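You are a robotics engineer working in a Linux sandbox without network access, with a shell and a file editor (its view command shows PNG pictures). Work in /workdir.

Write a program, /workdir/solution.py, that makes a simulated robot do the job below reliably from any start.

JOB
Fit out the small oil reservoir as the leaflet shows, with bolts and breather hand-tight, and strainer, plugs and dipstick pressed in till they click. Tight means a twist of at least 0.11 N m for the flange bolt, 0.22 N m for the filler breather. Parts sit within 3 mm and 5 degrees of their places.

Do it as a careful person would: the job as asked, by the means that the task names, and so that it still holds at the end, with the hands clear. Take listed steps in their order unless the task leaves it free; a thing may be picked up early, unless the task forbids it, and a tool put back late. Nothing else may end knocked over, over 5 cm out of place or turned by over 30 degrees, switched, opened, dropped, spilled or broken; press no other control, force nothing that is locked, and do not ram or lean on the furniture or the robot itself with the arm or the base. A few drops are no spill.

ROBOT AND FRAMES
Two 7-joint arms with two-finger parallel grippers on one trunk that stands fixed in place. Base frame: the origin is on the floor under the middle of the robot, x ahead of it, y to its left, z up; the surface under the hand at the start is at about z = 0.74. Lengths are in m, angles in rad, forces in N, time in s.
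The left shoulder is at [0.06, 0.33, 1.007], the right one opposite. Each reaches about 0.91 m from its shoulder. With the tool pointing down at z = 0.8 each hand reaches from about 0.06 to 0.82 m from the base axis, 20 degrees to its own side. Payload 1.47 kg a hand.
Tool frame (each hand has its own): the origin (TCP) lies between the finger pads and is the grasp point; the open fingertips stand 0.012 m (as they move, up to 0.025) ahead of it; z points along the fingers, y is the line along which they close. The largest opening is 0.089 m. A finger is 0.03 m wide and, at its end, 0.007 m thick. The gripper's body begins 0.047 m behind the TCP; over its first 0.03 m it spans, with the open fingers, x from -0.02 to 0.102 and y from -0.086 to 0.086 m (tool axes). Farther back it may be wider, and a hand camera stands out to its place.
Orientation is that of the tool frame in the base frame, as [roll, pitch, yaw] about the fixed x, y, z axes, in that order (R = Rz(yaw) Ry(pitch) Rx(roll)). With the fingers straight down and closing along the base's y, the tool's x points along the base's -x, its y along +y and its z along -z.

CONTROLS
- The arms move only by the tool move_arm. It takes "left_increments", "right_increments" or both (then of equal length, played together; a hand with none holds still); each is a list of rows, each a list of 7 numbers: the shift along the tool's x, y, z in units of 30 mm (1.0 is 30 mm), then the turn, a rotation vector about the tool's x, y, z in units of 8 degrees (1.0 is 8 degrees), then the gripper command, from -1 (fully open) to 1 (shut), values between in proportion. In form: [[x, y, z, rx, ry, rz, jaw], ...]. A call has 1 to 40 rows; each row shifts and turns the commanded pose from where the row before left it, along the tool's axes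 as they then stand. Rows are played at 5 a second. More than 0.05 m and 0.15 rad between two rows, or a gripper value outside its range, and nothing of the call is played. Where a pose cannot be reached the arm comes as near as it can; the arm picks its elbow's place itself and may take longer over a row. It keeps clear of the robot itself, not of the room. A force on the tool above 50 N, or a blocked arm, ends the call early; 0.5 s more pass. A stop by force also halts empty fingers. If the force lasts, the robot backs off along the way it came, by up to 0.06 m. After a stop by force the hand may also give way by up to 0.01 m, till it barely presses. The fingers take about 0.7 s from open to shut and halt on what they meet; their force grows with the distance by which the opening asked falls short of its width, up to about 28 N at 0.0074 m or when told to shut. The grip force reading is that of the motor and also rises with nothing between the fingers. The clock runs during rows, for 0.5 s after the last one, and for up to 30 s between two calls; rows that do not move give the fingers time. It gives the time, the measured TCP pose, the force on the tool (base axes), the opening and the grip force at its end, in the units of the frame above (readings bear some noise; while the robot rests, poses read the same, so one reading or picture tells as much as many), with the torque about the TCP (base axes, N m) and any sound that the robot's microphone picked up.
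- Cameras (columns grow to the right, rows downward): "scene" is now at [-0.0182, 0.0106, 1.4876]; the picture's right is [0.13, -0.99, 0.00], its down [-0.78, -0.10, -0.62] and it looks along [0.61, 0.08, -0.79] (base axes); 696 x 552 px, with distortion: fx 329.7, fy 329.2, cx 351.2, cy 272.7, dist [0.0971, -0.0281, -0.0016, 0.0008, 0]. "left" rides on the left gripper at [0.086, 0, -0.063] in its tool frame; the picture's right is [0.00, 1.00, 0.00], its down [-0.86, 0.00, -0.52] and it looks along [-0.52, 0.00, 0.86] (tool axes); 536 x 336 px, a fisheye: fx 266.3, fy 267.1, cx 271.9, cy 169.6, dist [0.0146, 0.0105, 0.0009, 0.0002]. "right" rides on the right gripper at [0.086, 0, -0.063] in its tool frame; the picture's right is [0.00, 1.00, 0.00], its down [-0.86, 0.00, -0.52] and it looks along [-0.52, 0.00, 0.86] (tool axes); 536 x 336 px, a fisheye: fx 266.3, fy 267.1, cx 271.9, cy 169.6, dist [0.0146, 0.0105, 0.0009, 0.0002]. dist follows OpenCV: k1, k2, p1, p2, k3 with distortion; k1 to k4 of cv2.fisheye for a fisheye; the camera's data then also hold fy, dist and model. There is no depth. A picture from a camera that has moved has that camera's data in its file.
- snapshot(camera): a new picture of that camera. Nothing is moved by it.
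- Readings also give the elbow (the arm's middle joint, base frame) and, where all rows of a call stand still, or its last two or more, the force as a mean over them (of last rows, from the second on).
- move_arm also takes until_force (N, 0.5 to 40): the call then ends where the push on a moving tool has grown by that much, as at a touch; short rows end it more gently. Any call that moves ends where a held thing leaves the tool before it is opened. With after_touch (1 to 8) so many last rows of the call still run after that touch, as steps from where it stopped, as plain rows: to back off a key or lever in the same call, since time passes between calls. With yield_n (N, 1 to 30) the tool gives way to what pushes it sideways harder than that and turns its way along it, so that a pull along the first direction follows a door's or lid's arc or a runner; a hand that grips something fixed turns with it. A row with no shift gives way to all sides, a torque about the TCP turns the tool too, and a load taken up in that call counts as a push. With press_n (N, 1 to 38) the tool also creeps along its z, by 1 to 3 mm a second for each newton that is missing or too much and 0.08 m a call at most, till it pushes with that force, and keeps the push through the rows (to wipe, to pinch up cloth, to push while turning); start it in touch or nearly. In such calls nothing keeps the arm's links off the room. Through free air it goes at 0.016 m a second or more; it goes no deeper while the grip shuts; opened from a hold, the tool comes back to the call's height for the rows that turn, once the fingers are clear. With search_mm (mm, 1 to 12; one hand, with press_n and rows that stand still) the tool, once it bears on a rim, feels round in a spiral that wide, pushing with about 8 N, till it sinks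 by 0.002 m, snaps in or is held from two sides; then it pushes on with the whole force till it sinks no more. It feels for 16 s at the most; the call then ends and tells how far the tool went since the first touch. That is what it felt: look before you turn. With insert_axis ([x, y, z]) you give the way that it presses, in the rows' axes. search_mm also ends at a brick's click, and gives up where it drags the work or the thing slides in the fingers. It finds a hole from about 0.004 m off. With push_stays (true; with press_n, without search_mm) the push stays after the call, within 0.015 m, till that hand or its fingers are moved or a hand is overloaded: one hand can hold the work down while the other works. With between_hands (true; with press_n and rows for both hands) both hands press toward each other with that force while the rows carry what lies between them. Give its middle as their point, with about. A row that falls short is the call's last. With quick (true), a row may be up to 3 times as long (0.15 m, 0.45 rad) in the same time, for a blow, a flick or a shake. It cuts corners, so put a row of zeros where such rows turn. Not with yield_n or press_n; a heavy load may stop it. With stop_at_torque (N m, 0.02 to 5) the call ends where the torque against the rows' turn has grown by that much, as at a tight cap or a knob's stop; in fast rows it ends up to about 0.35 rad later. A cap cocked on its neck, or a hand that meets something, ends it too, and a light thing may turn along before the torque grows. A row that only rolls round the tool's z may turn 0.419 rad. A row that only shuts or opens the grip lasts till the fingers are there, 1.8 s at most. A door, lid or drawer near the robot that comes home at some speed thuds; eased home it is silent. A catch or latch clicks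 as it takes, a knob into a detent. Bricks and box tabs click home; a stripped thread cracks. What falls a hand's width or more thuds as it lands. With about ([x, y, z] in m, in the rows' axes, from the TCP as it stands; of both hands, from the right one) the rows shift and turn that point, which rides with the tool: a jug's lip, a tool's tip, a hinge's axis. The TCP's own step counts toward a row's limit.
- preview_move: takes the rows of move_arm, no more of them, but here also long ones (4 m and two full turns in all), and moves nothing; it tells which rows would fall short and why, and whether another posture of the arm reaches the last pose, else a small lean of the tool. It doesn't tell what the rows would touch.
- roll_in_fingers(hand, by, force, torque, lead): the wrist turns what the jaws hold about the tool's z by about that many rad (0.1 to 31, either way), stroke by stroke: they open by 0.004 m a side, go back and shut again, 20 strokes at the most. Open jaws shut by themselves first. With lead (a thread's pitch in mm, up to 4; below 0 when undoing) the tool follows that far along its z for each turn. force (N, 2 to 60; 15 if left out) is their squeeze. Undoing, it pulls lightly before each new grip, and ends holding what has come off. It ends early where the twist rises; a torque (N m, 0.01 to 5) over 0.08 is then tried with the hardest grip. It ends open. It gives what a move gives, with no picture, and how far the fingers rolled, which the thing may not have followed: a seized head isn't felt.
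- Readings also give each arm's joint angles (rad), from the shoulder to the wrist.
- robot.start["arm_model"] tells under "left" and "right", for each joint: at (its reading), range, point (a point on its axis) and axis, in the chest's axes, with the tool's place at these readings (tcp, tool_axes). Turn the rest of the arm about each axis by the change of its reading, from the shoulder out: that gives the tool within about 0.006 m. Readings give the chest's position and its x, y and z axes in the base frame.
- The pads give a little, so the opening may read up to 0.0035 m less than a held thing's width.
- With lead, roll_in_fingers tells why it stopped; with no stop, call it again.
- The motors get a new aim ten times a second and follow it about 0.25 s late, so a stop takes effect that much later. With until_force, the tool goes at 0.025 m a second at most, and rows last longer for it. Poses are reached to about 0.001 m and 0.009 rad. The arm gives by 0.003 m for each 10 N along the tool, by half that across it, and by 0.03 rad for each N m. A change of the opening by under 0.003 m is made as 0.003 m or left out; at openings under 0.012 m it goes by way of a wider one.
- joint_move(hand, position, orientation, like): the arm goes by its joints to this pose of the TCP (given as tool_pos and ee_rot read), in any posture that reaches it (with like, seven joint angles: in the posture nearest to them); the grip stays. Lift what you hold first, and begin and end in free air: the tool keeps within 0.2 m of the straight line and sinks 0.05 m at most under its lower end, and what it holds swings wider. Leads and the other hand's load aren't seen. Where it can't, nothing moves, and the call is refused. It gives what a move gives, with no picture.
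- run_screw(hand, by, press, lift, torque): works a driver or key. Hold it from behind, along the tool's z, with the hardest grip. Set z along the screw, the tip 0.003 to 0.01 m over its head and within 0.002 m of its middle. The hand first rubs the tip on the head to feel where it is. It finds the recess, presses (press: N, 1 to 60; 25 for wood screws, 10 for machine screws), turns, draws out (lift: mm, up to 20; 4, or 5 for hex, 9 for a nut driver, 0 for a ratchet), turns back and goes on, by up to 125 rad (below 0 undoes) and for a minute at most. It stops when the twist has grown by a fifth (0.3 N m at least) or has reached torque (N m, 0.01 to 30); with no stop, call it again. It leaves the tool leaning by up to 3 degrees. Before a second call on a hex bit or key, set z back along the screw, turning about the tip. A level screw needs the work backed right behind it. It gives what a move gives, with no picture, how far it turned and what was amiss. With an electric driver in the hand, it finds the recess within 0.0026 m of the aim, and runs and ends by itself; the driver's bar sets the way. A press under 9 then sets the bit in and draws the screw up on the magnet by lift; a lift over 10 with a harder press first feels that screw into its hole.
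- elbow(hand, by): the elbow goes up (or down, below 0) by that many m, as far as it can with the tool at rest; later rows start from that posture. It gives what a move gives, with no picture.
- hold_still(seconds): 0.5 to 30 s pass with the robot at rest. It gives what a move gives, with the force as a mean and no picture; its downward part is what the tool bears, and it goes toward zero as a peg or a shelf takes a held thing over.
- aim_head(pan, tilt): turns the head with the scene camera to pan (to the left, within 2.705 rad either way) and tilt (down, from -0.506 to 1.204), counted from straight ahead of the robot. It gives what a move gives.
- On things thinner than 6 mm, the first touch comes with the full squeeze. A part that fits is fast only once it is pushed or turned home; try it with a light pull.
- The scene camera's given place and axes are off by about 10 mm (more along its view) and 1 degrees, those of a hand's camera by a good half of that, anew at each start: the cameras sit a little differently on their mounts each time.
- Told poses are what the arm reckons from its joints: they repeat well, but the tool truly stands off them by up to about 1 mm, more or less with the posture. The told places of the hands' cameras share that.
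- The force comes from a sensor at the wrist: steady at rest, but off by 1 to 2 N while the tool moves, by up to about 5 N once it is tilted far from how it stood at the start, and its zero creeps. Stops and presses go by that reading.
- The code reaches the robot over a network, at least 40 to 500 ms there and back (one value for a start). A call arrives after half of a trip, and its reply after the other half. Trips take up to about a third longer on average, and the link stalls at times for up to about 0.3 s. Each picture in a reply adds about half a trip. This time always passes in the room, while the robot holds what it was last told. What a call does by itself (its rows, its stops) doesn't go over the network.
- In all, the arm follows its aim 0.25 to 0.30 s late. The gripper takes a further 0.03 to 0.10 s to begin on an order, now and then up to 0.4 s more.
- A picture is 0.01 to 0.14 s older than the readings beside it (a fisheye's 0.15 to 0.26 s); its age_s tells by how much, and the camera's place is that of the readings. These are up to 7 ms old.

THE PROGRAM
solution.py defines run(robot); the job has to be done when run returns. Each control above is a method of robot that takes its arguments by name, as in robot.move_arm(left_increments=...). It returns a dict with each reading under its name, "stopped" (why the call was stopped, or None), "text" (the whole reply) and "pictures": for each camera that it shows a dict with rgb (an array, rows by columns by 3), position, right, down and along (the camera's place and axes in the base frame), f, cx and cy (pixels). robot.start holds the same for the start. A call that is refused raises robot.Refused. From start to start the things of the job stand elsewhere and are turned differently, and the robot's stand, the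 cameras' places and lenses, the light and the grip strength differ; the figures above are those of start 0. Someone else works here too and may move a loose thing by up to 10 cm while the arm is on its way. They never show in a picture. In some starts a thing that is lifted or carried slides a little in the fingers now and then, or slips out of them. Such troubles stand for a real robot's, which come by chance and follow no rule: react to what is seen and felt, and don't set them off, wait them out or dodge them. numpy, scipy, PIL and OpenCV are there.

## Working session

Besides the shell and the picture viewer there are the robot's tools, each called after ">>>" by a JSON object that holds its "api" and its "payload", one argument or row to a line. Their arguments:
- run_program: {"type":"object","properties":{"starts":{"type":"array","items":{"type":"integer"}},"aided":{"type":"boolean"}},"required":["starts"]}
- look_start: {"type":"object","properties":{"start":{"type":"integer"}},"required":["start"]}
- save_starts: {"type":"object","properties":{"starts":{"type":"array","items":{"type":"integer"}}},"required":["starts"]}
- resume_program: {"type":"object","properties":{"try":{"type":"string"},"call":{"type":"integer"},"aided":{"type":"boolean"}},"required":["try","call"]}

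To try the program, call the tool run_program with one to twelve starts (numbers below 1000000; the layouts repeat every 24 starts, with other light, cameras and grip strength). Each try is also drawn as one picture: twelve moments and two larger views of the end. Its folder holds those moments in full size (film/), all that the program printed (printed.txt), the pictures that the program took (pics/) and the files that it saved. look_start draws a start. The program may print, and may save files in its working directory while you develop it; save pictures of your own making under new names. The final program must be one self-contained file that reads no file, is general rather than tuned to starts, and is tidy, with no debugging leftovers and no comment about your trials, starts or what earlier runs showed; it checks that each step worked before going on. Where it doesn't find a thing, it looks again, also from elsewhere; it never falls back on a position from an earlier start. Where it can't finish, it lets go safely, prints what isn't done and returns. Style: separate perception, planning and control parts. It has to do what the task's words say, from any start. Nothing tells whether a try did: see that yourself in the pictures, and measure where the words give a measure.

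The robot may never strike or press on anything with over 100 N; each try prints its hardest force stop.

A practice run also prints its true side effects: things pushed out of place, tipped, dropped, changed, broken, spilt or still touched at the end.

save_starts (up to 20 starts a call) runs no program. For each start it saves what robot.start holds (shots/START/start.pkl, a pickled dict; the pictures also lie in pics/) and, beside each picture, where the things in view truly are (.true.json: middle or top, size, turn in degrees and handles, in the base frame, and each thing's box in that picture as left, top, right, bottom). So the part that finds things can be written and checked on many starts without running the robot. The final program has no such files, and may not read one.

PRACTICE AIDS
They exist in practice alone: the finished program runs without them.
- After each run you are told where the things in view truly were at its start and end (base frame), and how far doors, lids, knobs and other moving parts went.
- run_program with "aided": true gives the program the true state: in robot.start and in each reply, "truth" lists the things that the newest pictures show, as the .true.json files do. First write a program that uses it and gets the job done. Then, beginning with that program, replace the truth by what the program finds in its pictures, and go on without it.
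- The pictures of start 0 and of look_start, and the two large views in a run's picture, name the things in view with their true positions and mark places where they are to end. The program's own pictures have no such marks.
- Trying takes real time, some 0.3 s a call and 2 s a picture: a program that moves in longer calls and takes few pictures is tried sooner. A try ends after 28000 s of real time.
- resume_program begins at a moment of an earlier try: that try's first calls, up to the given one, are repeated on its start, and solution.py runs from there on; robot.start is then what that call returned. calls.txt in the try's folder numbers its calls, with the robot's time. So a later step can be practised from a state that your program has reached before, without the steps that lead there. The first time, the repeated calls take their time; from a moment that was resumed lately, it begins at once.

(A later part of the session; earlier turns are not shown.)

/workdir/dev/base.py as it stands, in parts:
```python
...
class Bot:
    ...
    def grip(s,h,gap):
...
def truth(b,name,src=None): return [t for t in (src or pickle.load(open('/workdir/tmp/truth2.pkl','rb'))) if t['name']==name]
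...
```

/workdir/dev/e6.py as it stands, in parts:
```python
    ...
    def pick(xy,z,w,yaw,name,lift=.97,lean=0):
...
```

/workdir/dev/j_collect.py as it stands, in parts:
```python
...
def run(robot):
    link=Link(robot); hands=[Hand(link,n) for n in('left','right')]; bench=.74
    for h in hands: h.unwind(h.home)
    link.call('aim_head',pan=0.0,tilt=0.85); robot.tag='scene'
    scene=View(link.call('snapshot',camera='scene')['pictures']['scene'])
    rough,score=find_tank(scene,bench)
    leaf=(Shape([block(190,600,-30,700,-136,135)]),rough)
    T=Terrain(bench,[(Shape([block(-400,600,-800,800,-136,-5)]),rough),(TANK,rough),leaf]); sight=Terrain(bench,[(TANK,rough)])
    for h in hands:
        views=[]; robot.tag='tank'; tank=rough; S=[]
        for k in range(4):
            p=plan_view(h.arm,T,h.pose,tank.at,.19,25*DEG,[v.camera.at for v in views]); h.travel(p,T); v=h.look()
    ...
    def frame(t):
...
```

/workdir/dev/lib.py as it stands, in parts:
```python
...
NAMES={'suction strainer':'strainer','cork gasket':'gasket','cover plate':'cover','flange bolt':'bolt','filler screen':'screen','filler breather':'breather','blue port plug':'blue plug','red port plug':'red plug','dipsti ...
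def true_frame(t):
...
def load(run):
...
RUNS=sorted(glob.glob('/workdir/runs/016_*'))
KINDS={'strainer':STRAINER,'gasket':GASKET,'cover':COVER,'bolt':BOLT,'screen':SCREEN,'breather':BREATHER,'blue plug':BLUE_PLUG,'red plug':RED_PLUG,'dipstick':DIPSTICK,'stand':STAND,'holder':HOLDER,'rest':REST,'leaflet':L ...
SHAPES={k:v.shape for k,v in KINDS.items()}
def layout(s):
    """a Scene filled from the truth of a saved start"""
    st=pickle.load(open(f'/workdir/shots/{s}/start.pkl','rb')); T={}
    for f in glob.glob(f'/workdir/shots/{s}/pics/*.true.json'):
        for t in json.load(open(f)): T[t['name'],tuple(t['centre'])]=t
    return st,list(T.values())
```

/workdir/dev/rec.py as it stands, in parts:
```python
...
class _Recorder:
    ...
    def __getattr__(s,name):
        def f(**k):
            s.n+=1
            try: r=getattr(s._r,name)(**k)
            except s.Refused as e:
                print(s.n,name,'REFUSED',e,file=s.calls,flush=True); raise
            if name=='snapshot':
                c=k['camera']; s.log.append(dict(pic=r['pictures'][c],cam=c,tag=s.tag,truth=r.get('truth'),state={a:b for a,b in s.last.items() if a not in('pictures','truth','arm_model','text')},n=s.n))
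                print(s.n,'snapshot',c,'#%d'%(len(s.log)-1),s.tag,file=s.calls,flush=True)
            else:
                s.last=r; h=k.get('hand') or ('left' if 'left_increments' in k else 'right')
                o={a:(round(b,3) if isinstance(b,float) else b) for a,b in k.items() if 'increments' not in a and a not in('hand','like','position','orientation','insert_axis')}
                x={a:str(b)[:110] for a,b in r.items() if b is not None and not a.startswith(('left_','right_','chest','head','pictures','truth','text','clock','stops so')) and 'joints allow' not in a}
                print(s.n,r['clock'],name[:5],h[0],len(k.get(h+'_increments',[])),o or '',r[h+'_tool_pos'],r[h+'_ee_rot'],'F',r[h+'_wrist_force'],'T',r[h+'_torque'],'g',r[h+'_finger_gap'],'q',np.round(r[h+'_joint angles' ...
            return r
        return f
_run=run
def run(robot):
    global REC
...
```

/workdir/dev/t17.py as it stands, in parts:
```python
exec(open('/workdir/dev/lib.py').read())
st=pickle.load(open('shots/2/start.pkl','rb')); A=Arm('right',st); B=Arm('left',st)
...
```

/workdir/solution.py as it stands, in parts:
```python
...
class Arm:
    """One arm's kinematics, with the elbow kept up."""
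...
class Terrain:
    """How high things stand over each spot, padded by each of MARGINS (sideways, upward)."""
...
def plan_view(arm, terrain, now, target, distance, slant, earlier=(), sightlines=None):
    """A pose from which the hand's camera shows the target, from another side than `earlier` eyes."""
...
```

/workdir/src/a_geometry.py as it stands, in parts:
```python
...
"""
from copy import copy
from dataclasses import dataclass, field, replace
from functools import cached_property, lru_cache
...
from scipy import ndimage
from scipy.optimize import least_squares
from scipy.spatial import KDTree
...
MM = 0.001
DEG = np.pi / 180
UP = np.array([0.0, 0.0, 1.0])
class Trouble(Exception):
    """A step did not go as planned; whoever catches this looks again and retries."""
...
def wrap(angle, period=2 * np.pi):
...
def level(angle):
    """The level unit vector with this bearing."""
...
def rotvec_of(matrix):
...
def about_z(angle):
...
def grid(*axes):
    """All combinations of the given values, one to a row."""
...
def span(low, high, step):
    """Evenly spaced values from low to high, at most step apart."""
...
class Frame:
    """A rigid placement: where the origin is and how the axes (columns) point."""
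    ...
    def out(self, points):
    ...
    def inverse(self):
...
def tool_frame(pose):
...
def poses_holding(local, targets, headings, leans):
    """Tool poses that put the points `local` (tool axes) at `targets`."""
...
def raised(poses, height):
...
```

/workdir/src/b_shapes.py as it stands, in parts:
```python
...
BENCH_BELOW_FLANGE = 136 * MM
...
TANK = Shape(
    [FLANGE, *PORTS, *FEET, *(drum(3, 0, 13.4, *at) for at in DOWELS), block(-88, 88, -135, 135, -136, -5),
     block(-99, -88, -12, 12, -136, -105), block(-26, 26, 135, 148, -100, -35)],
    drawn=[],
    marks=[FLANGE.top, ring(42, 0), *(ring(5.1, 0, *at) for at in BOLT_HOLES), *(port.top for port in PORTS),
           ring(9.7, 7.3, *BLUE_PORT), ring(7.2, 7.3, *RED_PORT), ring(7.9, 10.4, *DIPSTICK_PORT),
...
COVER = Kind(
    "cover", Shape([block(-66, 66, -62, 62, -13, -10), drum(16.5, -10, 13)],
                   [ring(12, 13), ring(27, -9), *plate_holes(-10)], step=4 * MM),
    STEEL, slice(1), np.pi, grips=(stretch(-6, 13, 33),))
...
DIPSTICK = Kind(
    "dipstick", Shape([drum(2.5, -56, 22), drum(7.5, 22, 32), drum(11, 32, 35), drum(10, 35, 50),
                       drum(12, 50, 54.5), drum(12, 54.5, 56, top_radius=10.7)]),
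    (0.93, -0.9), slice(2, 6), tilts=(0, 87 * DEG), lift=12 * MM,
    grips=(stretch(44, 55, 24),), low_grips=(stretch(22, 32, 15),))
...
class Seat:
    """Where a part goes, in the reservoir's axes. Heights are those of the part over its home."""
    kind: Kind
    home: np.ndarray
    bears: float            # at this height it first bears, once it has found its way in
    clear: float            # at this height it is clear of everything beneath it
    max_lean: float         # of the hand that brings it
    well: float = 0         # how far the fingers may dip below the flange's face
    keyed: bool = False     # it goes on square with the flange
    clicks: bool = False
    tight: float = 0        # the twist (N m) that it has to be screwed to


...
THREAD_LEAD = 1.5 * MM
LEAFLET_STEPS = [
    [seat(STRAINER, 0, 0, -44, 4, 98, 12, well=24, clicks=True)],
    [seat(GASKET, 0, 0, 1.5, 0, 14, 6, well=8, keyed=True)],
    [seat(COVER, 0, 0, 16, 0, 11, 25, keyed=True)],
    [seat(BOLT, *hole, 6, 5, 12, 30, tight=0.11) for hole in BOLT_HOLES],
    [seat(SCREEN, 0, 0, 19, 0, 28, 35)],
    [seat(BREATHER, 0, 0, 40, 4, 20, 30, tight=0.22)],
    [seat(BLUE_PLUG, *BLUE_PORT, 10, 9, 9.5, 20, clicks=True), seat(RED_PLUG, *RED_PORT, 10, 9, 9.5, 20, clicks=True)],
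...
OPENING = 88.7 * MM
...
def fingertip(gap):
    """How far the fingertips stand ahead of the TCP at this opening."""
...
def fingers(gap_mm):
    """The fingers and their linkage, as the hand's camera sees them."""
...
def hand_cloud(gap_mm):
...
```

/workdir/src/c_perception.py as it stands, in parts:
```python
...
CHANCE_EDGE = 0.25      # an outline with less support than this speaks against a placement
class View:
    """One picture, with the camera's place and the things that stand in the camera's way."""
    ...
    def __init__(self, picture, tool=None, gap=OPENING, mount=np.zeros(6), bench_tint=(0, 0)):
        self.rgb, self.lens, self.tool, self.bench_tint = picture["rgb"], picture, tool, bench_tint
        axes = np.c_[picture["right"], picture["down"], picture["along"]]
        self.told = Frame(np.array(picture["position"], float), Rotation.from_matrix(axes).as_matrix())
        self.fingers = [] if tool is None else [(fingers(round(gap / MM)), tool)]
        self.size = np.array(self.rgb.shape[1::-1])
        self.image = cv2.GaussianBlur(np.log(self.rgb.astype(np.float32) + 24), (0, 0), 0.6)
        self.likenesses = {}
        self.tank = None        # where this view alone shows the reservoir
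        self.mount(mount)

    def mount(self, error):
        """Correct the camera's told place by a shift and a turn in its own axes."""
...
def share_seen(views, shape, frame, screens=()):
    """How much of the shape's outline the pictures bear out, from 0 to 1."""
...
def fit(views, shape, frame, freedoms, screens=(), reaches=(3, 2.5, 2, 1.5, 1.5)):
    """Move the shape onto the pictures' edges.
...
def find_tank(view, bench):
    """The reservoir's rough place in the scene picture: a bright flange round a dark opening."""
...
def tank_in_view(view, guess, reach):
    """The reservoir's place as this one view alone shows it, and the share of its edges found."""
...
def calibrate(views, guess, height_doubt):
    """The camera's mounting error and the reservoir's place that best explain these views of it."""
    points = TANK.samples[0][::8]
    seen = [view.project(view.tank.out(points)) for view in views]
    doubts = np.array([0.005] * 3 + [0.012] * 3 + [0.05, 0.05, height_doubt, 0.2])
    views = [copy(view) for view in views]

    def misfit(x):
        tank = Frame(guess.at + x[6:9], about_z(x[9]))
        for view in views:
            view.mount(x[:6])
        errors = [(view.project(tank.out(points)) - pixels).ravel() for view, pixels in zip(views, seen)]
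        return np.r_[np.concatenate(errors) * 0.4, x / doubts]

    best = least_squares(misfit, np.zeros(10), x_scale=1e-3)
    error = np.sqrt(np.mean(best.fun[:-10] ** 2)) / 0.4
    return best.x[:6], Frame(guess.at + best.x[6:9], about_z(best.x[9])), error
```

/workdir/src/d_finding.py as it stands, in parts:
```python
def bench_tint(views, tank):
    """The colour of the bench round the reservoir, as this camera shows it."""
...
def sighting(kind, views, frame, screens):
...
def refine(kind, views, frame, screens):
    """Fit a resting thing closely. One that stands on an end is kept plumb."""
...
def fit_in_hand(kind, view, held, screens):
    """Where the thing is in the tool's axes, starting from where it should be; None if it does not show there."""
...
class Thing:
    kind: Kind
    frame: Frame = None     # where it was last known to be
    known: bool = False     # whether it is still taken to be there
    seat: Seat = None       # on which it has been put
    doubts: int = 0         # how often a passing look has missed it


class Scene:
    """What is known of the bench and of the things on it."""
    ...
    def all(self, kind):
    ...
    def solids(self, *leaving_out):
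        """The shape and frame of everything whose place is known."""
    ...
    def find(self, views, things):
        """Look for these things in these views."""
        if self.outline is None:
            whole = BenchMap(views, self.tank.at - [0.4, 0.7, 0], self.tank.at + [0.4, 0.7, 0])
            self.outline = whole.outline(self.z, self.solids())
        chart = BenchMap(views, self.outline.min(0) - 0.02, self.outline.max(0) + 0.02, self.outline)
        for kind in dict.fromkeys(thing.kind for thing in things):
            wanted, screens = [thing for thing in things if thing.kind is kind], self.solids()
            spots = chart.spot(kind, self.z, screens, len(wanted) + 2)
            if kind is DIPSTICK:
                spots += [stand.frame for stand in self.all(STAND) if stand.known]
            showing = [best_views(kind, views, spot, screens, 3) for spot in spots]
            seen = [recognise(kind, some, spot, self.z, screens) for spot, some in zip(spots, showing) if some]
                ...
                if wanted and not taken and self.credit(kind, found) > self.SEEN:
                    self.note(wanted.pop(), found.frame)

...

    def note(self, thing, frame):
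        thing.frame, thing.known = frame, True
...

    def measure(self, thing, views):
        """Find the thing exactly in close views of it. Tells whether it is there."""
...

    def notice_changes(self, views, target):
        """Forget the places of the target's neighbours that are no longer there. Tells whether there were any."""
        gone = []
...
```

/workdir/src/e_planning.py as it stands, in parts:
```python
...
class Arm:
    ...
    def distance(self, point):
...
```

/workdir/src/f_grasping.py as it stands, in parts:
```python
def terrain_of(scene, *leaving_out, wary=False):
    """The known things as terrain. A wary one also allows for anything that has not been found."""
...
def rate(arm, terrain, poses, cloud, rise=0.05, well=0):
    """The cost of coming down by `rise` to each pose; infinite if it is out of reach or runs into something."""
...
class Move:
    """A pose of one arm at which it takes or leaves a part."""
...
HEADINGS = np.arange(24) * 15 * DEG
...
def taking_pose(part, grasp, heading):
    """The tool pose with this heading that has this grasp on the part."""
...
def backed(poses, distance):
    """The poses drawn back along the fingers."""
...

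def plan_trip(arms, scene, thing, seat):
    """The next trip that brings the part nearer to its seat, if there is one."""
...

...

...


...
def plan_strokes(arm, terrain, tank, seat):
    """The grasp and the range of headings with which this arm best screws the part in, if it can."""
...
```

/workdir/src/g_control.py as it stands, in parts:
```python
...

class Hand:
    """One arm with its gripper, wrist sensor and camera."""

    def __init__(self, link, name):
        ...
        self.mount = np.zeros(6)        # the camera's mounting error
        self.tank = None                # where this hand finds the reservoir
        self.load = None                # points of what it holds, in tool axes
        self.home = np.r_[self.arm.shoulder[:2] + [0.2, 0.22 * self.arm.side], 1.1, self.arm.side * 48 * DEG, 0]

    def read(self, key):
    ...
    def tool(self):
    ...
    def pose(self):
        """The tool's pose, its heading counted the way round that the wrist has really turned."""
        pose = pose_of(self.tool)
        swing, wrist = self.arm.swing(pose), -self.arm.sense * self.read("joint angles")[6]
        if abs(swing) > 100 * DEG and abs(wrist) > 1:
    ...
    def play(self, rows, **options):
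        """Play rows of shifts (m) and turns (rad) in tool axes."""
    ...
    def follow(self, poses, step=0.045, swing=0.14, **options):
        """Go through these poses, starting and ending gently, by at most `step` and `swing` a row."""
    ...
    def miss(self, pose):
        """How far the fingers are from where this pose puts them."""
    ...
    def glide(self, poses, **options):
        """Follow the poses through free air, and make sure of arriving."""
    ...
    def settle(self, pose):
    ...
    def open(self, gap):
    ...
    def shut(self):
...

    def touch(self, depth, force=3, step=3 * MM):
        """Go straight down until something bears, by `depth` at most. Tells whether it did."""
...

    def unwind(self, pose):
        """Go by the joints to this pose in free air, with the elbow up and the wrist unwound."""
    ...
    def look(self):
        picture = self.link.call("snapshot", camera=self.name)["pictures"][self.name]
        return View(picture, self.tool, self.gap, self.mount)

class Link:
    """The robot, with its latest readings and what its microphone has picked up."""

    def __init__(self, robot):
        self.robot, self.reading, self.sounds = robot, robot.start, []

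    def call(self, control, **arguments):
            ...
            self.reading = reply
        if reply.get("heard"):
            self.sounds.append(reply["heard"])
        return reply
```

```bash
cd /workdir && python3 - <<'E'
s=open('dev/lib.py').read()
a=s.index('def layout(s):')
s=s[:a]+'''def layout(s):
    """a Scene filled from the truth of a saved start"""
    st=pickle.load(open(f'/workdir/shots/{s}/start.pkl','rb')); T={}
    for f in glob.glob(f'/workdir/shots/{s}/pics/*.true.json'):
        for t in json.load(open(f))['things']: T[t['name'],tuple(t['centre'])]=t
    for r in RUNS:
        if int(r.split('start')[1])%24==s:
            L=pickle.load(open(r+'/log.pkl','rb')); T={}
            for d in L[:14]:
                for t in d['truth']: T[t['name'],tuple(np.round(t['centre'],2)) if 'bolt' in t['name'] else 0]=t
    T=list(T.values()); rough=find_tank(View(st['pictures']['scene']),.74)[0].at
    h=[np.array(t['centre'])+[.12,.295,.125] for t in T if t['name']=='bolt holder'][0]
    at=h if np.linalg.norm(h-rough)<.03 else np.r_[np.round((rough[0]-.02)/.05)*.05+.02,np.round((rough[1]+.01)/.05)*.05-.01,.876]
    sc=Scene(Frame(at)); sc.outline=at+np.array([[-.28,-.6,-.136],[.4,-.6,-.136],[.4,.6,-.136],[-.28,.6,-.136]])
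    for t in T:
        k=KINDS[NAMES[t['name']]]; free=[x for x in sc.all(k) if not x.known]
        if free: sc.note(free[0],true_frame(t))
    return st,sc
'''
open('dev/lib.py','w').write(s)
E
cat > dev/t18.py <<'E'
exec(open('/workdir/dev/lib.py').read())
cv2.setNumThreads(1)
for s in eval(sys.argv[1]):
    st,sc=layout(s); arms=[Arm(n,st) for n in('left','right')]; out=[]; t0=time.time()
    for step in LEAFLET_STEPS:
        for seat_ in step:
            loose=[t for t in sc.all(seat_.kind) if t.known and not t.seat]
            if not loose: out.append(seat_.kind.name[:4]+' unseen'); continue
            th=min(loose,key=lambda t:min(max(a.distance(t.frame.at),a.distance(sc.tank.out(seat_.home))) for a in arms)); o=seat_.kind.name[:4]
            for k in range(3):
                t1=time.time(); p=plan_trip(arms,sc,th,seat_)
                if p is None: o+=' NONE'; th.known=False; break
                o+=' %s%d(%.1f)%s>%s%s%d(%.1f)'%(p.pick.arm.name[0],round(p.pick.pose[4]/DEG),p.pick.cost,'H%.1f'%p.handover.cost if p.handover else '','' if p.seat is seat_ else 'spot ',p.put.arm.name[0] if p.handover else '',round(p.put.pose[4]/DEG),p.put.cost)
                if time.time()-t1>4: o+='[%ds]'%(time.time()-t1)
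                f=tool_frame(p.put.pose)@p.put.grasp.held; th.frame=Frame(f.at,about_z(f.yaw))
                if p.seat is seat_: th.seat=seat_; break
            if seat_.tight:
                S=[x for x in (plan_strokes(a,terrain_of(sc,th),sc.tank,seat_) for a in arms) if x]
                if S: x=min(S,key=lambda x:x.cost); o+=' S%s%d/%d(%.1f)'%(x.arm.name[0],round(x.grasp.lean/DEG),round((x.highest-x.lowest)/DEG),x.cost)
                else: o+=' NOSTROKE'
            out.append(o)
    print(s,np.round(sc.tank.at[:2],2),'%ds'%(time.time()-t0),'; '.join(out),flush=True)
E
timeout 500 python3 dev/t18.py "[2,21]"
```

```text
2 [ 0.47 -0.01] 6s stra l0(0.2)H1.1>r0(0.3); gask l0(0.4)>0(0.3); cove l-5(0.2)>-5(0.1); bolt l-5(1.7)>-5(0.4) Sl0/240(1.1); bolt r0(0.5)>0(0.3) Sl0/240(1.1); bolt l0(0.5)>0(0.3) Sl0/240(1.1); bolt r0(0.6)>0(0.3) Sl0/240(1.1); scre r0(0.6)>0(0.3); brea l0(0.4)>0(0.3) Sl0/240(1.0); blue r0(0.3)>0(0.0); red  unseen; dips l0(0.1)>0(0.0)
21 [0.62 0.04] 15s stra r0(0.2)H0.8>l0(0.3); gask l0(0.4)>0(0.3); cove l0(0.1)>0(0.0); bolt l-10(1.0)>-10(0.5) Sl0/240(1.1); bolt r0(0.7)H2.1>l0(0.8) Sl0/240(1.1); bolt r-5(0.8)>-5(0.3) Sr0/240(1.7); bolt r15(1.0)>15(0.6) Sl0/240(1.1); scre r0(0.8)>0(0.4)[5s]; brea r0(0.5)>0(0.4) Sl0/240(1.0); blue r0(0.3)>0(0.0); red  r0(0.4)>0(0.0); dips r20(0.4)>20(0.4)
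```

```bash
cd /workdir && (timeout 560 python3 dev/t18.py "range(0,24,2)" > tmp/a.txt 2>&1 &  timeout 560 python3 dev/t18.py "range(1,24,2)" > tmp/b.txt 2>&1; wait); sort -n tmp/a.txt tmp/b.txt
```

```text
          ~~~~~~^^^
          ~~~~~~^^^
    st,sc=layout(s); arms=[Arm(n,st) for n in('left','right')]; out=[]; t0=time.time()
    st,sc=layout(s); arms=[Arm(n,st) for n in('left','right')]; out=[]; t0=time.time()
  File "/workdir/dev/t18.py", line 4, in <module>
  File "/workdir/dev/t18.py", line 4, in <module>
  File "<string>", line 57, in layout
  File "<string>", line 57, in layout
0 [0.67 0.09] 19s stra l5(0.3)H0.7>r10(1.9); gask l0(0.4)>0(0.3); cove l0(0.1)>0(0.0); bolt l0(0.7)>0(0.3) Sl0/240(1.6); bolt l0(0.5)>0(0.3) Sl0/240(1.1); bolt r20(1.6)>20(0.4) Sl15/90(2.6); bolt unseen; scre l0(0.6)>0(0.3); brea r15(1.0)>15(0.3) Sl0/240(1.0); blue r15(1.0)>15(0.3); red  r0(0.3)>0(0.0); dips l15(0.4)>15(0.3)
IndexError: list index out of range
IndexError: list index out of range
Traceback (most recent call last):
Traceback (most recent call last):
2 [ 0.47 -0.01] 7s stra l0(0.2)H1.1>r0(0.3); gask l0(0.4)>0(0.3); cove l-5(0.2)>-5(0.1); bolt l-5(1.7)>-5(0.4) Sl0/240(1.1); bolt r0(0.5)>0(0.3) Sl0/240(1.1); bolt l0(0.5)>0(0.3) Sl0/240(1.1); bolt r0(0.6)>0(0.3) Sl0/240(1.1); scre r0(0.6)>0(0.3)[4s]; brea l0(0.4)>0(0.3) Sl0/240(1.0); blue r0(0.3)>0(0.0); red  unseen; dips l0(0.1)>0(0.0)
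4 [ 0.62 -0.01] 16s stra l0(0.2)H0.8>r0(0.3); gask l0(0.4)>0(0.3); cove l0(0.1)>0(0.0); bolt l-10(1.1)>-10(0.5) Sl0/240(1.3); bolt r0(0.5)>0(0.3) Sl0/240(1.1); bolt r0(1.4)>0(0.3) Sr0/240(1.1); bolt r20(1.9)>20(0.4) Sl0/240(1.1); scre l0(0.8)>0(0.3); brea r15(1.1)>15(0.3) Sl0/240(1.0); blue r-20(2.6)>-20(0.7); red  r0(0.3)>0(0.0); dips r15(0.3)>15(0.3)
6 [0.57 0.19] 25s stra l0(0.3)H0.8>r10(1.5); gask l0(0.4)>0(0.3); cove l0(0.2)>0(0.0); bolt l0(0.5)>0(0.3) Sl0/240(1.1); bolt l-15(1.6)>-15(1.8) Sl0/240(1.1); bolt l0(1.1)>0(0.3) Sl0/240(1.1); bolt r10(1.0)>10(0.6) Sl0/240(1.1); scre r20(1.1)>20(1.9)[11s]; brea l25(1.4)>25(0.4) Sl0/240(1.0); blue l0(0.6)>0(0.0); red  l-5(1.4)>-5(0.1); dips l0(0.0)>0(0.0)
8 [ 0.57 -0.01] 7s stra l0(0.2)H0.8>r0(0.3); gask l0(0.4)>0(0.3); cove r0(0.1)>0(0.0); bolt r0(0.5)>0(0.3) Sl0/240(1.1); bolt r0(0.6)>0(0.3) Sl0/240(1.1); bolt r0(0.5)>0(0.3) Sr0/240(1.1); bolt l0(0.5)>0(0.3) Sl0/240(1.1); scre r0(0.6)>0(0.3); brea r0(0.3)>0(0.3) Sl0/240(1.0); blue r-20(1.2)>-20(0.4); red  l-20(1.2)>-20(0.4); dips r5(0.2)>5(0.1)
10 [0.62 0.04] 14s stra l0(0.2)H0.8>r0(0.8); gask l0(0.4)>0(0.3); cove l0(0.1)>0(0.0); bolt l0(0.5)>0(0.3) Sl0/240(1.1); bolt r0(0.5)>0(0.3) Sl0/240(1.1); bolt r5(0.8)>5(0.1) Sr0/240(1.7); bolt r0(0.5)>0(0.3) Sl0/240(1.1); scre r-15(3.0)>-15(1.8)[5s]; brea r-10(1.2)>-10(0.5) Sl0/240(1.0); blue r0(0.3)>0(0.0); red  r0(0.6)>0(0.0); dips l20(0.4)>20(0.4)
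12 [0.57 0.04] 6s stra l0(0.2)H0.8>r0(0.3); gask l0(0.4)>0(0.3); cove l0(0.1)>0(0.0); bolt r5(0.9)>5(0.2) Sl0/240(1.1); bolt r0(0.5)>0(0.3) Sl0/240(1.1); bolt r0(0.5)>0(0.3) Sl0/240(1.1); bolt unseen; scre l0(0.6)>0(0.3); brea r0(0.3)>0(0.3) Sl0/240(1.0); blue r0(0.3)>0(0.0); red  r0(0.6)>0(0.0); dips l10(0.3)>10(0.2)
14 [ 0.47 -0.01] 7s stra l0(0.2)H1.1>r0(0.3); gask l0(0.4)>0(0.3); cove r0(0.1)>0(0.0); bolt r-10(1.2)>-10(0.5) Sl0/240(1.1); bolt r0(0.6)>0(0.3) Sl0/240(1.1); bolt l0(1.0)>0(0.3) Sl0/240(1.1); bolt unseen; scre r0(0.7)>0(0.3)[4s]; brea r0(0.3)>0(0.3) Sl0/240(1.0); blue l0(0.3)>0(0.0); red  unseen; dips r0(0.0)>0(0.0)
```

```bash
cd /workdir && python3 - <<'E'
s=open('src/b_shapes.py').read()
s=s.replace('''    keyed: bool = False     # it goes on square with the flange
''','''    keyed: bool = False     # it goes on square with the flange
    on_cover: bool = False
''')
s=s.replace("30, tight=0.11)","30, on_cover=True, tight=0.11)").replace("0, 28, 35)]","0, 28, 35, on_cover=True)]").replace("30, tight=0.22)","30, on_cover=True, tight=0.22)")
open('src/b_shapes.py','w').write(s)

s=open('src/d_finding.py').read()
s=s.replace('''    seat: Seat = None       # on which it has been put
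''','''    seat: Seat = None       # on which it has been put
    done: bool = False      # whether it has been made fast there and checked
    setbacks: int = 0       # how often a trip with it has failed
''')
s=s.replace('''    def notice_changes(self''','''    def sight_seat(self, view, tank, seat, hiding):
        """The reservoir's frame, corrected by what this view shows round the seat."""
        cover = self.all(COVER)[0]
        if seat.on_cover:
            shape, local, screens = COVER.shape, Frame(cover.seat.home), self.solids(cover)
        else:
            shape, local, screens = TANK, Frame(np.zeros(3)), self.solids()[1:]
        frame = fit([view], shape, tank @ local, np.diag([1.5 * MM, 1.5 * MM, 0, 0, 0, 0.008]), screens + hiding)
        return frame @ local.inverse()

    def misfit(self, thing, views):
        """How far from home, and how tilted, these views show a part on its seat; infinite if it is not there."""
        kind, screens = thing.kind, self.solids(thing)
        frame = search(views, kind.shape, [thing.frame], np.outer(span(-1 * MM, 12 * MM, 1 * MM), UP), screens)[1]
        frame = fit(views, kind.shape, frame, np.diag([0.5 * MM, 0.5 * MM, 2 * MM, 0.03, 0.03, 0.03]), screens)
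        if share_seen(views, kind.shape, frame, screens) < CHANCE_EDGE:
            return np.inf, np.inf
        return np.linalg.norm(frame.at - thing.frame.at), frame.tilt

    def notice_changes(self''')
open('src/d_finding.py','w').write(s)

s=open('src/f_grasping.py').read()
s=s.replace('''def plan_trip(arms''','''def pairings(arms, scene, seats):
    """Loose parts, each with one of these seats and the arm that is handiest for both; the best first."""
    things = [thing for thing in scene.things if thing.known and not thing.seat and thing.kind in [s.kind for s in seats]]

    def effort(arm, thing, seat):
        reaches = np.array([arm.distance(thing.frame.at), arm.distance(scene.tank.out(seat.home))])
        return (reaches / 0.7) ** 6 @ [1, thing.frame.tilt < 6 * DEG] + 1000 * (thing.kind is not seat.kind)

    efforts = np.array([effort(arm, thing, seat) for thing in things for seat in seats for arm in arms])
    efforts = efforts.reshape(len(things), len(seats), len(arms))
    pairs = [(things[i].setbacks, efforts[i, j].min(), i, j) for i, j in zip(*linear_sum_assignment(efforts.min(2)))]
    return [(things[i], seats[j], arms[efforts[i, j].argmin()]) for *_, i, j in sorted(pairs) if things[i].kind is seats[j].kind]


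def plan_trip(arms''')
s+='''

def plan_tap(arm, terrain, points):
    """The best way of bringing the shut fingertips down on one of these points, if there is one."""
    index, headings, leans = grid(np.arange(len(points)), HEADINGS, np.array([0, 12, 24]) * DEG).T
    local = np.c_[-15 * MM * (leans > 0), 0 * leans, np.full(len(leans), fingertip(0))]
    poses = poses_holding(local, points[index.astype(int)], headings, leans)
    costs = rate(arm, terrain, poses, hand_cloud(0), well=8 * MM) + 3 * leans
    return Move(arm, poses[costs.argmin()], None, costs.min()) if np.isfinite(costs.min()) else None
'''
open('src/f_grasping.py','w').write(s)
s=open('src/a_geometry.py').read()
s=s.replace("import least_squares","import least_squares, linear_sum_assignment")
open('src/a_geometry.py','w').write(s)

s=open('src/g_control.py').read()
s=s.replace('''        self.tank = None        # where this hand finds the reservoir
''','''        self.bench_tint = (0, 0)        # the bench's colour to this camera
        self.tank = None                # where this hand finds the reservoir
''') if '        self.tank = None        # where' in s else s.replace('''        self.tank = None                # where this hand finds the reservoir
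''','''        self.bench_tint = (0, 0)        # the bench's colour to this camera
        self.tank = None                # where this hand finds the reservoir
''')
s=s.replace("return View(picture, self.tool, self.gap, self.mount)","return View(picture, self.tool, self.gap, self.mount, self.bench_tint)")
a=s.index('    def touch(self'); b=s.index('    def unwind(self')
s=s[:a]+'''    def grip(self, grip):
        """Shut the jaws. Tells whether what they hold is as wide as this grip."""
        self.shut()
        return grip.width - 4 * MM < self.gap < grip.width * (1.16 if len(grip.spins) > 2 else 1) + 1.5 * MM

    def touch(self, pose, force=3):
        """Go slowly toward this pose until something bears. Tells whether it did."""
        return bool(self.follow([pose], step=3 * MM, until_force=force)["stopped"])

    def push_down(self, force, rows, **options):
        down = (self.tool.axes.T @ -UP).tolist()
        return self.play([np.zeros(6)] * rows, press_n=force, insert_axis=down, **options)

    def press_home(self):
        """Push down harder and harder, giving way sideways. Tells whether a click was heard."""
        return any(clicked(self.push_down(force, 8, yield_n=1)) for force in (15, 22, 28, 33, 38))

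    def twist(self, point):
        """The torque on the tool about the plumb line through this point, at rest."""
        self.link.call("hold_still", seconds=0.5)
        return (self.read("torque") + np.cross(self.tool.at - point, self.read("wrist_force")))[2]

'''+s[b:]
s=s.replace('''class Hand:
''','''def clicked(reply):
    return any(word in str(reply.get("heard")) for word in ("snap", "click"))


class Hand:
''')
s=s.replace('''    """The robot, with its latest readings and what its microphone has picked up."""''','''    """The robot, with its latest readings."""''').replace("self.robot, self.reading, self.sounds = robot, robot.start, []","self.robot, self.reading = robot, robot.start").replace('''        if reply.get("heard"):
            self.sounds.append(reply["heard"])
''','')
open('src/g_control.py','w').write(s)
E
cat > src/h_job.py <<'E'


# ======================================================================================
# The job
# ======================================================================================

BENCH = 0.74
# Spots to look at, from the reservoir's middle, to see all of the bench.
SURVEY = np.array([(-0.17, 0.1), (-0.12, 0.4), (0.08, 0.35), (0.17, 0.1),
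                   (-0.17, -0.1), (-0.12, -0.4), (0.15, -0.38), (0.18, -0.15)])


class Fitter:
    """Does the leaflet's steps: looks, plans one trip of a part, makes it, checks it, and so on."""

    def __init__(self, robot):
        self.link = Link(robot)
        self.hands = [Hand(self.link, name) for name in ("left", "right")]
        self.arms = [hand.arm for hand in self.hands]
        self.scene = None
        self.searches = 0

    # ---- Hands

    def park(self, hand):
        if hand.miss(hand.home) > 0.01:
            hand.travel(hand.home, terrain_of(self.scene, wary=True))
            with suppress(Trouble):
                hand.unwind(hand.home)

    def use(self, arm):
        """The hand of this arm, with its elbow up and the other hand out of its way."""
        for hand in self.hands:
            if hand.arm is not arm or abs(hand.read("joint angles")[2]) > 1.2:
                self.park(hand)
        return self.hands[self.arms.index(arm)]

    def nearest_hand(self, point):
        return self.use(min(self.arms, key=lambda arm: arm.distance(point)))

    def recover(self):
        """Bring both hands to their parking places, whatever they were doing."""
        for hand in self.hands:
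            if hand.miss(hand.home) > 0.01:
                try:
                    hand.open(min(hand.gap + 0.011, OPENING))
                    hand.follow([raised(hand.pose, 0.05)], step=0.015)
                    self.park(hand)
                except Trouble:
                    with suppress(Trouble):
                        hand.follow([raised(hand.pose, 0.1)], step=0.02)
                        hand.unwind(hand.home)

    # ---- Looking

    def look_at(self, hand, point, count, distance, slant, terrain, sightlines=None):
        """Views of this point from different sides."""
        views = []
        for _ in range(count):
            pose = plan_view(hand.arm, terrain, hand.pose, point, distance, slant,
                             [view.camera.at for view in views], sightlines)
            if pose is not None:
                hand.travel(pose, terrain)
                views.append(hand.look())
        return views

    def get_bearings(self):
        for hand in self.hands:
            hand.unwind(hand.home)
        for pan, tilt in ((0, 0.85), (0.25, 0.75), (-0.25, 0.95)):
            self.link.call("aim_head", pan=pan, tilt=tilt)
            rough, match = find_tank(View(self.link.call("snapshot", camera="scene")["pictures"]["scene"]), BENCH)
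            if match > 0.5:
                break
        else:
            raise Trouble("the reservoir is not in sight")
        self.scene = Scene(rough)
        for hand in self.hands:
            self.calibrate(self.use(hand.arm), rough)
        self.search(self.scene.things)

    def calibrate(self, hand, rough):
        """Find how the hand's camera sits, and where the reservoir is for this hand, by sight and by touch."""
        terrain, views, eyes, hand.tank = terrain_of(self.scene, wary=True), [], [], rough
        while len(views) < 4:
            pose = plan_view(hand.arm, terrain, hand.pose, hand.tank.at, 0.19, 25 * DEG, eyes[-3:])
            if pose is None or len(eyes) > 9:
                raise Trouble(f"the {hand.name} camera does not show the reservoir clearly")
            hand.travel(pose, terrain)
            view = hand.look()
            eyes.append(view.camera.at)
            view.tank, share = tank_in_view(view, hand.tank, 0.01 if views else 0.04)
            if share > 0.55:
                views.append(view)
                hand.mount, hand.tank = calibrate(views, rough, 2 * MM)
        self.scene.tank = hand.tank
        tap = plan_tap(hand.arm, terrain_of(self.scene, wary=True), hand.tank.out(grid([-0.03, 0.03], [-0.05, 0.05], [0])))
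        over = tap and self.tap(hand, tap.pose, 0.012, terrain)
        if over is not None:
            hand.mount, hand.tank = calibrate(views, hand.tank.moved(UP * over), 0.4 * MM)
        for view in views:
            view.mount(hand.mount)
        self.scene.tank, hand.bench_tint = hand.tank, bench_tint(views, hand.tank)

    def tap(self, hand, pose, margin, terrain):
        """How far over this pose the shut fingertips meet something; None if they meet nothing."""
        hand.shut()
        hand.travel(raised(pose, margin), terrain)
        hand.settle(raised(pose, margin))
        over = hand.pose[2] - pose[2] if hand.touch(raised(pose, -0.008)) else None
        hand.glide(raised(hand.pose, 0.04))
        return over

    def search(self, wanted):
        """Look for the things whose places are not known: round their last places, then all over the bench."""
        scene = self.scene

        def lost():
            return [thing for thing in scene.things if not thing.known]

        for thing in [thing for thing in lost() if thing.frame is not None]:
            if not thing.known:
                point = np.r_[thing.frame.at[:2], scene.z + 0.01]
                scene.find(self.survey(point, 3, 20 * DEG), lost())
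        for _ in range(3):
            if all(thing.known for thing in wanted):
                break
            shift = level(2.4 * self.searches) * 0.05 * bool(self.searches)
            slant, self.searches = (8 + 12 * (self.searches % 3)) * DEG, self.searches + 1
            spots = scene.tank.out(np.c_[SURVEY, np.full(len(SURVEY), 0.01 - BENCH_BELOW_FLANGE)] + shift)
            views = [view for spot, side in zip(spots, np.sign(SURVEY[:, 1]))
                     for view in self.survey(spot, 1, slant, self.arms[int(side < 0)])]
            scene.find(views, lost())

    def survey(self, point, count, slant, arm=None):
        hand = self.use(arm) if arm else self.nearest_hand(point)
        hand.open(OPENING)
        return self.look_at(hand, point, count, 0.31, slant, terrain_of(self.scene, wary=True),
                            Terrain(self.scene.z, [(TANK, self.scene.tank)]))

    def inspect(self, hand, thing):
        """Measure a loose part from close by, and make sure that its neighbours are where they were."""
        scene, kind = self.scene, thing.kind
        hand.open(OPENING)
        views = self.look_at(hand, thing.frame.out(kind.anchor), 2, 0.2 if kind.radius > 0.05 else 0.16, 35 * DEG,
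                             terrain_of(scene), terrain_of(scene, thing))
        moved = scene.notice_changes(views, thing)
        if not views or not scene.measure(thing, views):
            raise Trouble(f"the {kind.name} is not where it was")
        if moved:
            self.search([])
        return views

    # ---- Bringing a part

    def pick(self, hand, thing, move, views):
        scene, kind, grasp = self.scene, thing.kind, move.grasp
        hand.open(OPENING)
        hand.travel(raised(move.pose, 0.05), terrain_of(scene))
        view = hand.look()
        thing.frame = refine(kind, [view, *views], thing.frame, scene.solids(thing))
        if sighting(kind, [view], thing.frame, scene.solids(thing)).score < Scene.GONE or scene.notice_changes([view], thing):
            raise Trouble(f"something has moved round the {kind.name}")
        pose = np.r_[move.pose[:3] + thing.frame.at - tool_frame(move.pose).out(grasp.held.at), move.pose[3:]]
        hand.open(grasp.grip.width + move.slack)
        if hand.touch(pose, force=4):
            raise Trouble(f"the fingers met something on their way to the {kind.name}")
        hand.settle(pose)
        held = hand.tool.inverse() @ thing.frame
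        if not hand.grip(grasp.grip):
            raise Trouble(f"the fingers did not shut on the {kind.name} as they should")
        grasp = replace(grasp, held=Frame(held.at - [0, held.out(grasp.grip.middle)[1], 0], grasp.held.axes))
        hand.load, thing.known = grasp.load, False
        return grasp

    def check_grasp(self, hand, grasp):
        """The grasp as the hand's camera shows it, and that view."""
        view = hand.look()
        held, seen = fit_in_hand(grasp.kind, view, grasp.held, self.scene.solids())
        note('in hand', grasp.kind.name, (held.at - grasp.held.at) * 1e3, rotvec_of(held.axes @ grasp.held.axes.T) / DEG, seen.colour, seen.edges, truth=(grasp.kind, view.tool @ held))
        if seen.edges < CHANCE_EDGE:
            raise Trouble(f"the {grasp.kind.name} has shifted in the fingers")
        return replace(grasp, held=held), view

    def hand_over(self, giver, taker, grasp, handover):
        terrain, taken = terrain_of(self.scene), handover.grasp
        taker.open(taken.grip.width + 0.02)
        taker.travel(backed(handover.taking, APPROACH), terrain)
        giver.travel(backed(handover.giving, APPROACH), terrain)
        giver.glide(handover.giving)
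        grasp = self.check_grasp(giver, grasp)[0]
        part = giver.tool @ grasp.held
        taker.glide(backed(taking_pose(part, taken, handover.taking[3]), 0.04))
        view = taker.look()
        screens = [(fingers(round(giver.gap / MM)), giver.tool)]
        seen = fit([view], grasp.kind.shape, part, np.diag([1.5 * MM] * 3 + [0.02] * 3), screens)
        note('offered', (seen.at - part.at) * 1e3, share_seen([view], grasp.kind.shape, seen, screens), truth=(grasp.kind, seen))
        pose = taking_pose(seen, taken, handover.taking[3])
        if taker.touch(pose, force=4):
            taker.glide(backed(pose, APPROACH))
            raise Trouble("the fingers met something at the handover")
        taker.settle(pose)
        held = taker.tool.inverse() @ seen
        if not taker.grip(taken.grip):
            taker.open(taken.grip.width + 0.02)
            taker.glide(backed(pose, APPROACH))
            raise Trouble("the second hand did not get hold of the part")
        giver.open(grasp.grip.width + 0.02)
        taken = replace(taken, held=Frame(held.at * [1, 0, 1], taken.held.axes))
        taker.load = taken.load
        taker.glide(backed(pose, APPROACH))
        giver.glide(backed(handover.giving, APPROACH))
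        self.park(giver)
        return taken

    def put(self, hand, thing, grasp, move, seat):
        """Bring the held part onto its seat, press it in if it is to click, and let go."""
        scene, tank, heading = self.scene, hand.tank, move.pose[3]
        hand.travel(raised(move.pose, seat.clear + 0.012), terrain_of(scene))
        for _ in range(3):
            grasp, view = self.check_grasp(hand, grasp)
            if seat.home[2] > -0.1:
                tank = scene.sight_seat(view, tank, seat, [(thing.kind.shape, view.tool @ grasp.held)])
                note('seat', (tank.out(seat.home) - hand.tank.out(seat.home)) * 1e3, tank.yaw, hand.tank.yaw)
            if seat.keyed:
                heading += wrap(tank.yaw - grasp.spin - heading, np.pi)
            pose = grasp.poses(tank.out(seat.home), heading)[0]
            if self.insert(hand, seat, pose):
                break
            hand.glide(raised(pose, seat.clear + 0.012), step=0.01)
        else:
            raise Trouble(f"the {thing.kind.name} does not go in")
        thing.done = seat.clicks and hand.press_home()
        note('put', thing.done, (hand.pose - pose) * 1e3)
        thing.frame, thing.known = Frame(tank.out(seat.home), about_z(heading + grasp.spin)), True
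        hand.open(hand.gap + 0.011)
        return pose

    def insert(self, hand, seat, pose):
        """Lower the held part toward the pose that holds it home. Tells whether it found its way in."""
        hand.settle(raised(pose, seat.clear + 0.004))
        hand.touch(raised(pose, seat.bears - 0.004))
        note('touch', (hand.pose - pose) * 1e3)
        if hand.pose[2] - pose[2] > seat.bears + 3 * MM:
            hand.push_down(8, 3, search_mm=4)
            note('felt', (hand.pose - pose) * 1e3)
        return hand.pose[2] - pose[2] < seat.bears + 3 * MM

    def advance(self, seats):
        """Make one trip of a part toward one of these seats."""
        scene = self.scene
        if not all(thing.known for seat in seats for thing in scene.all(seat.kind)):
            self.search([thing for seat in seats for thing in scene.all(seat.kind)])
        choices = pairings(self.arms, scene, seats)
        if not choices:
            raise Trouble(f"no {seats[0].kind.name} is in sight")
        thing, seat, arm = choices[0]
        thing.setbacks += 1
        views = self.inspect(self.use(arm), thing)
        plan = plan_trip(self.arms, scene, thing, seat)
        if plan is None:
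            raise Trouble(f"no way to take the {thing.kind.name} was found")
        note('plan', thing.kind.name, plan.pick.arm.name, plan.pick.pose[4] / DEG, plan.pick.cost, bool(plan.handover), plan.seat is seat, plan.put.cost, truth=(thing.kind, thing.frame))
        hand = self.use(plan.pick.arm)
        grasp = self.pick(hand, thing, plan.pick, views)
        try:
            hand.glide(raised(hand.pose, 0.1 if thing.kind is DIPSTICK else 0.04), step=0.015)
            if plan.handover:
                giver, hand = hand, self.hands[self.arms.index(plan.put.arm)]
                grasp = self.hand_over(giver, hand, grasp, plan.handover)
            pose = self.put(hand, thing, grasp, plan.put, plan.seat)
        except Trouble:
            raise
        thing.seat, thing.setbacks = seat if plan.seat is seat else None, 0
        hand.glide(raised(hand.pose, 0.05), step=0.02)

    # ---- Making a part fast

    def finish(self, thing):
        """Screw in or press in a part that is on its seat, if that is still to do, and check it."""
        seat = thing.seat
        if seat.tight:
            self.screw(thing)
        thing.done = True

    def screw(self, thing):
        scene, seat = self.scene, thing.seat
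        terrain = terrain_of(scene, thing)
        ways = [way for hand in self.hands if (way := plan_strokes(hand.arm, terrain, hand.tank, seat))]
        if not ways:
            raise Trouble(f"neither hand can turn the {thing.kind.name}")
        way = min(ways, key=lambda way: way.cost + 0.3 * (self.hands[self.arms.index(way.arm)].pose[2] > 1.09))
        hand, grasp = self.use(way.arm), way.grasp
        start = way.highest - (way.highest - thing.frame.yaw) % (60 * DEG)
        hand.open(grasp.grip.width + 0.011)
        hand.travel(raised(grasp.poses(hand.tank.out(seat.home), start)[0], 0.035), terrain_of(scene))
        home = scene.sight_seat(hand.look(), hand.tank, seat, []).out(seat.home)
        turned, travel = 0, seat.bears / THREAD_LEAD * 2 * np.pi

        def arc(first, last, screwing):
            headings = np.linspace(first, last, 2 + int(abs(last - first) / 0.05))
            sunk = (turned + screwing * (first - headings)) * THREAD_LEAD / (2 * np.pi)
            return raised(grasp.poses(home, headings), np.maximum(seat.bears - sunk, 0))

        if hand.touch(arc(start, start, False)[0], force=4):
            raise Trouble(f"the fingers met something on their way to the {thing.kind.name}")
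        while turned < travel + 4 * np.pi:
            hand.settle(arc(start, start, False)[0])
            slack = hand.twist(home)
            if not hand.grip(grasp.grip):
                raise Trouble(f"the fingers did not shut on the {thing.kind.name} as they should")
            heading, twist = start, 0
            while heading > way.lowest + 0.05 and twist < 1.5 * seat.tight:
                pace = 0.015 if twist > 0.5 * seat.tight else 0.14 if turned < travel - 5 else 0.07
                last = max(way.lowest, heading - 30 * pace)
                reply = hand.follow(arc(heading, last, True), swing=pace, stop_at_torque=max(1.7 * seat.tight - twist, 0.08))
                now = heading + wrap(hand.pose[3] - heading + 2) - 2
                turned, heading, twist = turned + heading - now, now, hand.twist(home) - slack
                note('stroke', turned, twist, bool(reply['stopped']), hand.gap, hand.read('wrist_force'), hand.read('torque'))
            hand.open(grasp.grip.width + 0.011)
            if twist >= 1.5 * seat.tight:
                thing.frame = Frame(thing.frame.at, about_z(heading))
                hand.glide(raised(hand.pose, 0.05), step=0.02)
                return
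            start = way.highest - (way.highest - heading) % (60 * DEG)
            hand.glide(arc(heading, start, False))
        raise Trouble(f"the {thing.kind.name} does not come tight")

    # ---- The steps

    def unfinished(self, seats):
        return [seat for seat in seats if not any(thing.seat is seat and thing.done for thing in self.scene.things)]

    def do_step(self, seats):
        for _ in range(4 + 5 * len(seats)):
            try:
                waiting = [thing for thing in self.scene.things if thing.seat and not thing.done]
                if not waiting and self.unfinished(seats):
                    self.advance(self.unfinished(seats))
                for thing in self.scene.things:
                    if thing.seat and not thing.done:
                        self.finish(thing)
            except Trouble as trouble:
                print(f"Trying again: {trouble}.")
                self.recover()
            if not self.unfinished(seats):
                return
        raise Trouble("too many tries have failed")


def run(robot):
    fitter = Fitter(robot)
    try:
        fitter.get_bearings()
        for seats in LEAFLET_STEPS:
            fitter.do_step(seats)
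    except Trouble as trouble:
        print(f"Giving up: {trouble}.")
    if fitter.scene:
        fitter.recover()
    seats = [seat for step in LEAFLET_STEPS for seat in step]
    undone = fitter.unfinished(seats) if fitter.scene else seats
    print("Not fitted: " + ", ".join(seat.kind.name for seat in undone) + "." if undone else "All parts are fitted.")
E
python3 - <<'E'
s=open('/workdir/src/a_geometry.py').read()
s=s.replace("from copy import copy\n","from contextlib import suppress\nfrom copy import copy\n")
open('/workdir/src/a_geometry.py','w').write(s)
s=open('/workdir/src/c_perception.py').read()
s=s.replace('''    best = least_squares(misfit, np.zeros(10), x_scale=1e-3)
    error = np.sqrt(np.mean(best.fun[:-10] ** 2)) / 0.4
    return best.x[:6], Frame(guess.at + best.x[6:9], about_z(best.x[9])), error''','''    best = least_squares(misfit, np.zeros(10), x_scale=1e-3).x
    return best[:6], Frame(guess.at + best[6:9], about_z(best[9]))''')
open('/workdir/src/c_perception.py','w').write(s)
s=open('/workdir/dev/rec.py').read()
s=s.replace("_run=run\n",'''_NAMES={'suction strainer':'strainer','cork gasket':'gasket','cover plate':'cover','flange bolt':'bolt','filler screen':'screen','filler breather':'breather','blue port plug':'blue plug','red port plug':'red plug','dipstick':'dipstick','dipstick stand':'dipstick stand','bolt holder':'holder'}
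def note(*a,truth=None):
    out=[x if isinstance(x,(str,bool)) else np.round(np.array(x,float),3 if np.ndim(x)==0 else 2 if np.abs(x).max()<1 else 1).tolist() for x in a]
    if truth and REC.log and REC.log[-1]['truth']:
        T=[t for t in REC.log[-1]['truth'] if _NAMES.get(t['name'])==truth[0].name]
        if T:
            t=min(T,key=lambda t:np.linalg.norm(t['centre']-truth[1].at)); out+=['err',np.round((truth[1].at-t['centre'])*1e3,1).tolist(),'tilt %.0f/%d'%(truth[1].tilt/DEG,t['tilt'])]
    print('##',REC.n,REC.last['clock'],'#%d'%(len(REC.log)-1),*out,file=REC.calls,flush=True)
_print=print
def print(*a,**k):
    if 'file' not in k: _print('##',REC.n,REC.last['clock'],'#%d'%(len(REC.log)-1),*a,file=REC.calls,flush=True); a=('[%d]'%REC.n,*a)
    _print(*a,**k)
_Fitter=Fitter
class Fitter(_Fitter):
    def __init__(s,r): global FIT; FIT=s; super().__init__(r)
_look=Hand.look
def _look2(s):
    v=_look(s); REC.log[-1].update(mount=s.mount,bench_tint=s.bench_tint,tank=s.tank and (s.tank.at,s.tank.yaw),things=[(t.kind.name,t.frame.at,t.frame.axes,t.known) for t in FIT.scene.things if t.frame is not None]); return v
Hand.look=_look2
_run=run
''')
open('/workdir/dev/rec.py','w').write(s)
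E
cat > dev/build.sh <<'E'
#!/bin/bash
# build.sh [extra file] ; "final" leaves the recorder and the notes out
cd /workdir
if [ "$1" = final ]; then cat src/*.py | grep -v '^ *note(' > solution.py
elif [ -n "$1" ]; then cat src/*.py $1 dev/rec.py > solution.py
else cat src/*.py dev/rec.py > solution.py; fi
python3 -c "import ast;ast.parse(open('/workdir/solution.py').read())"; wc -l solution.py
E
sed -i 's/self\.note(/self.record(/; s/def note(self/def record(self/' src/d_finding.py; sed -i 's/sc\.note(/sc.record(/' dev/lib.py; dev/build.sh
```

```text
2067 solution.py
```

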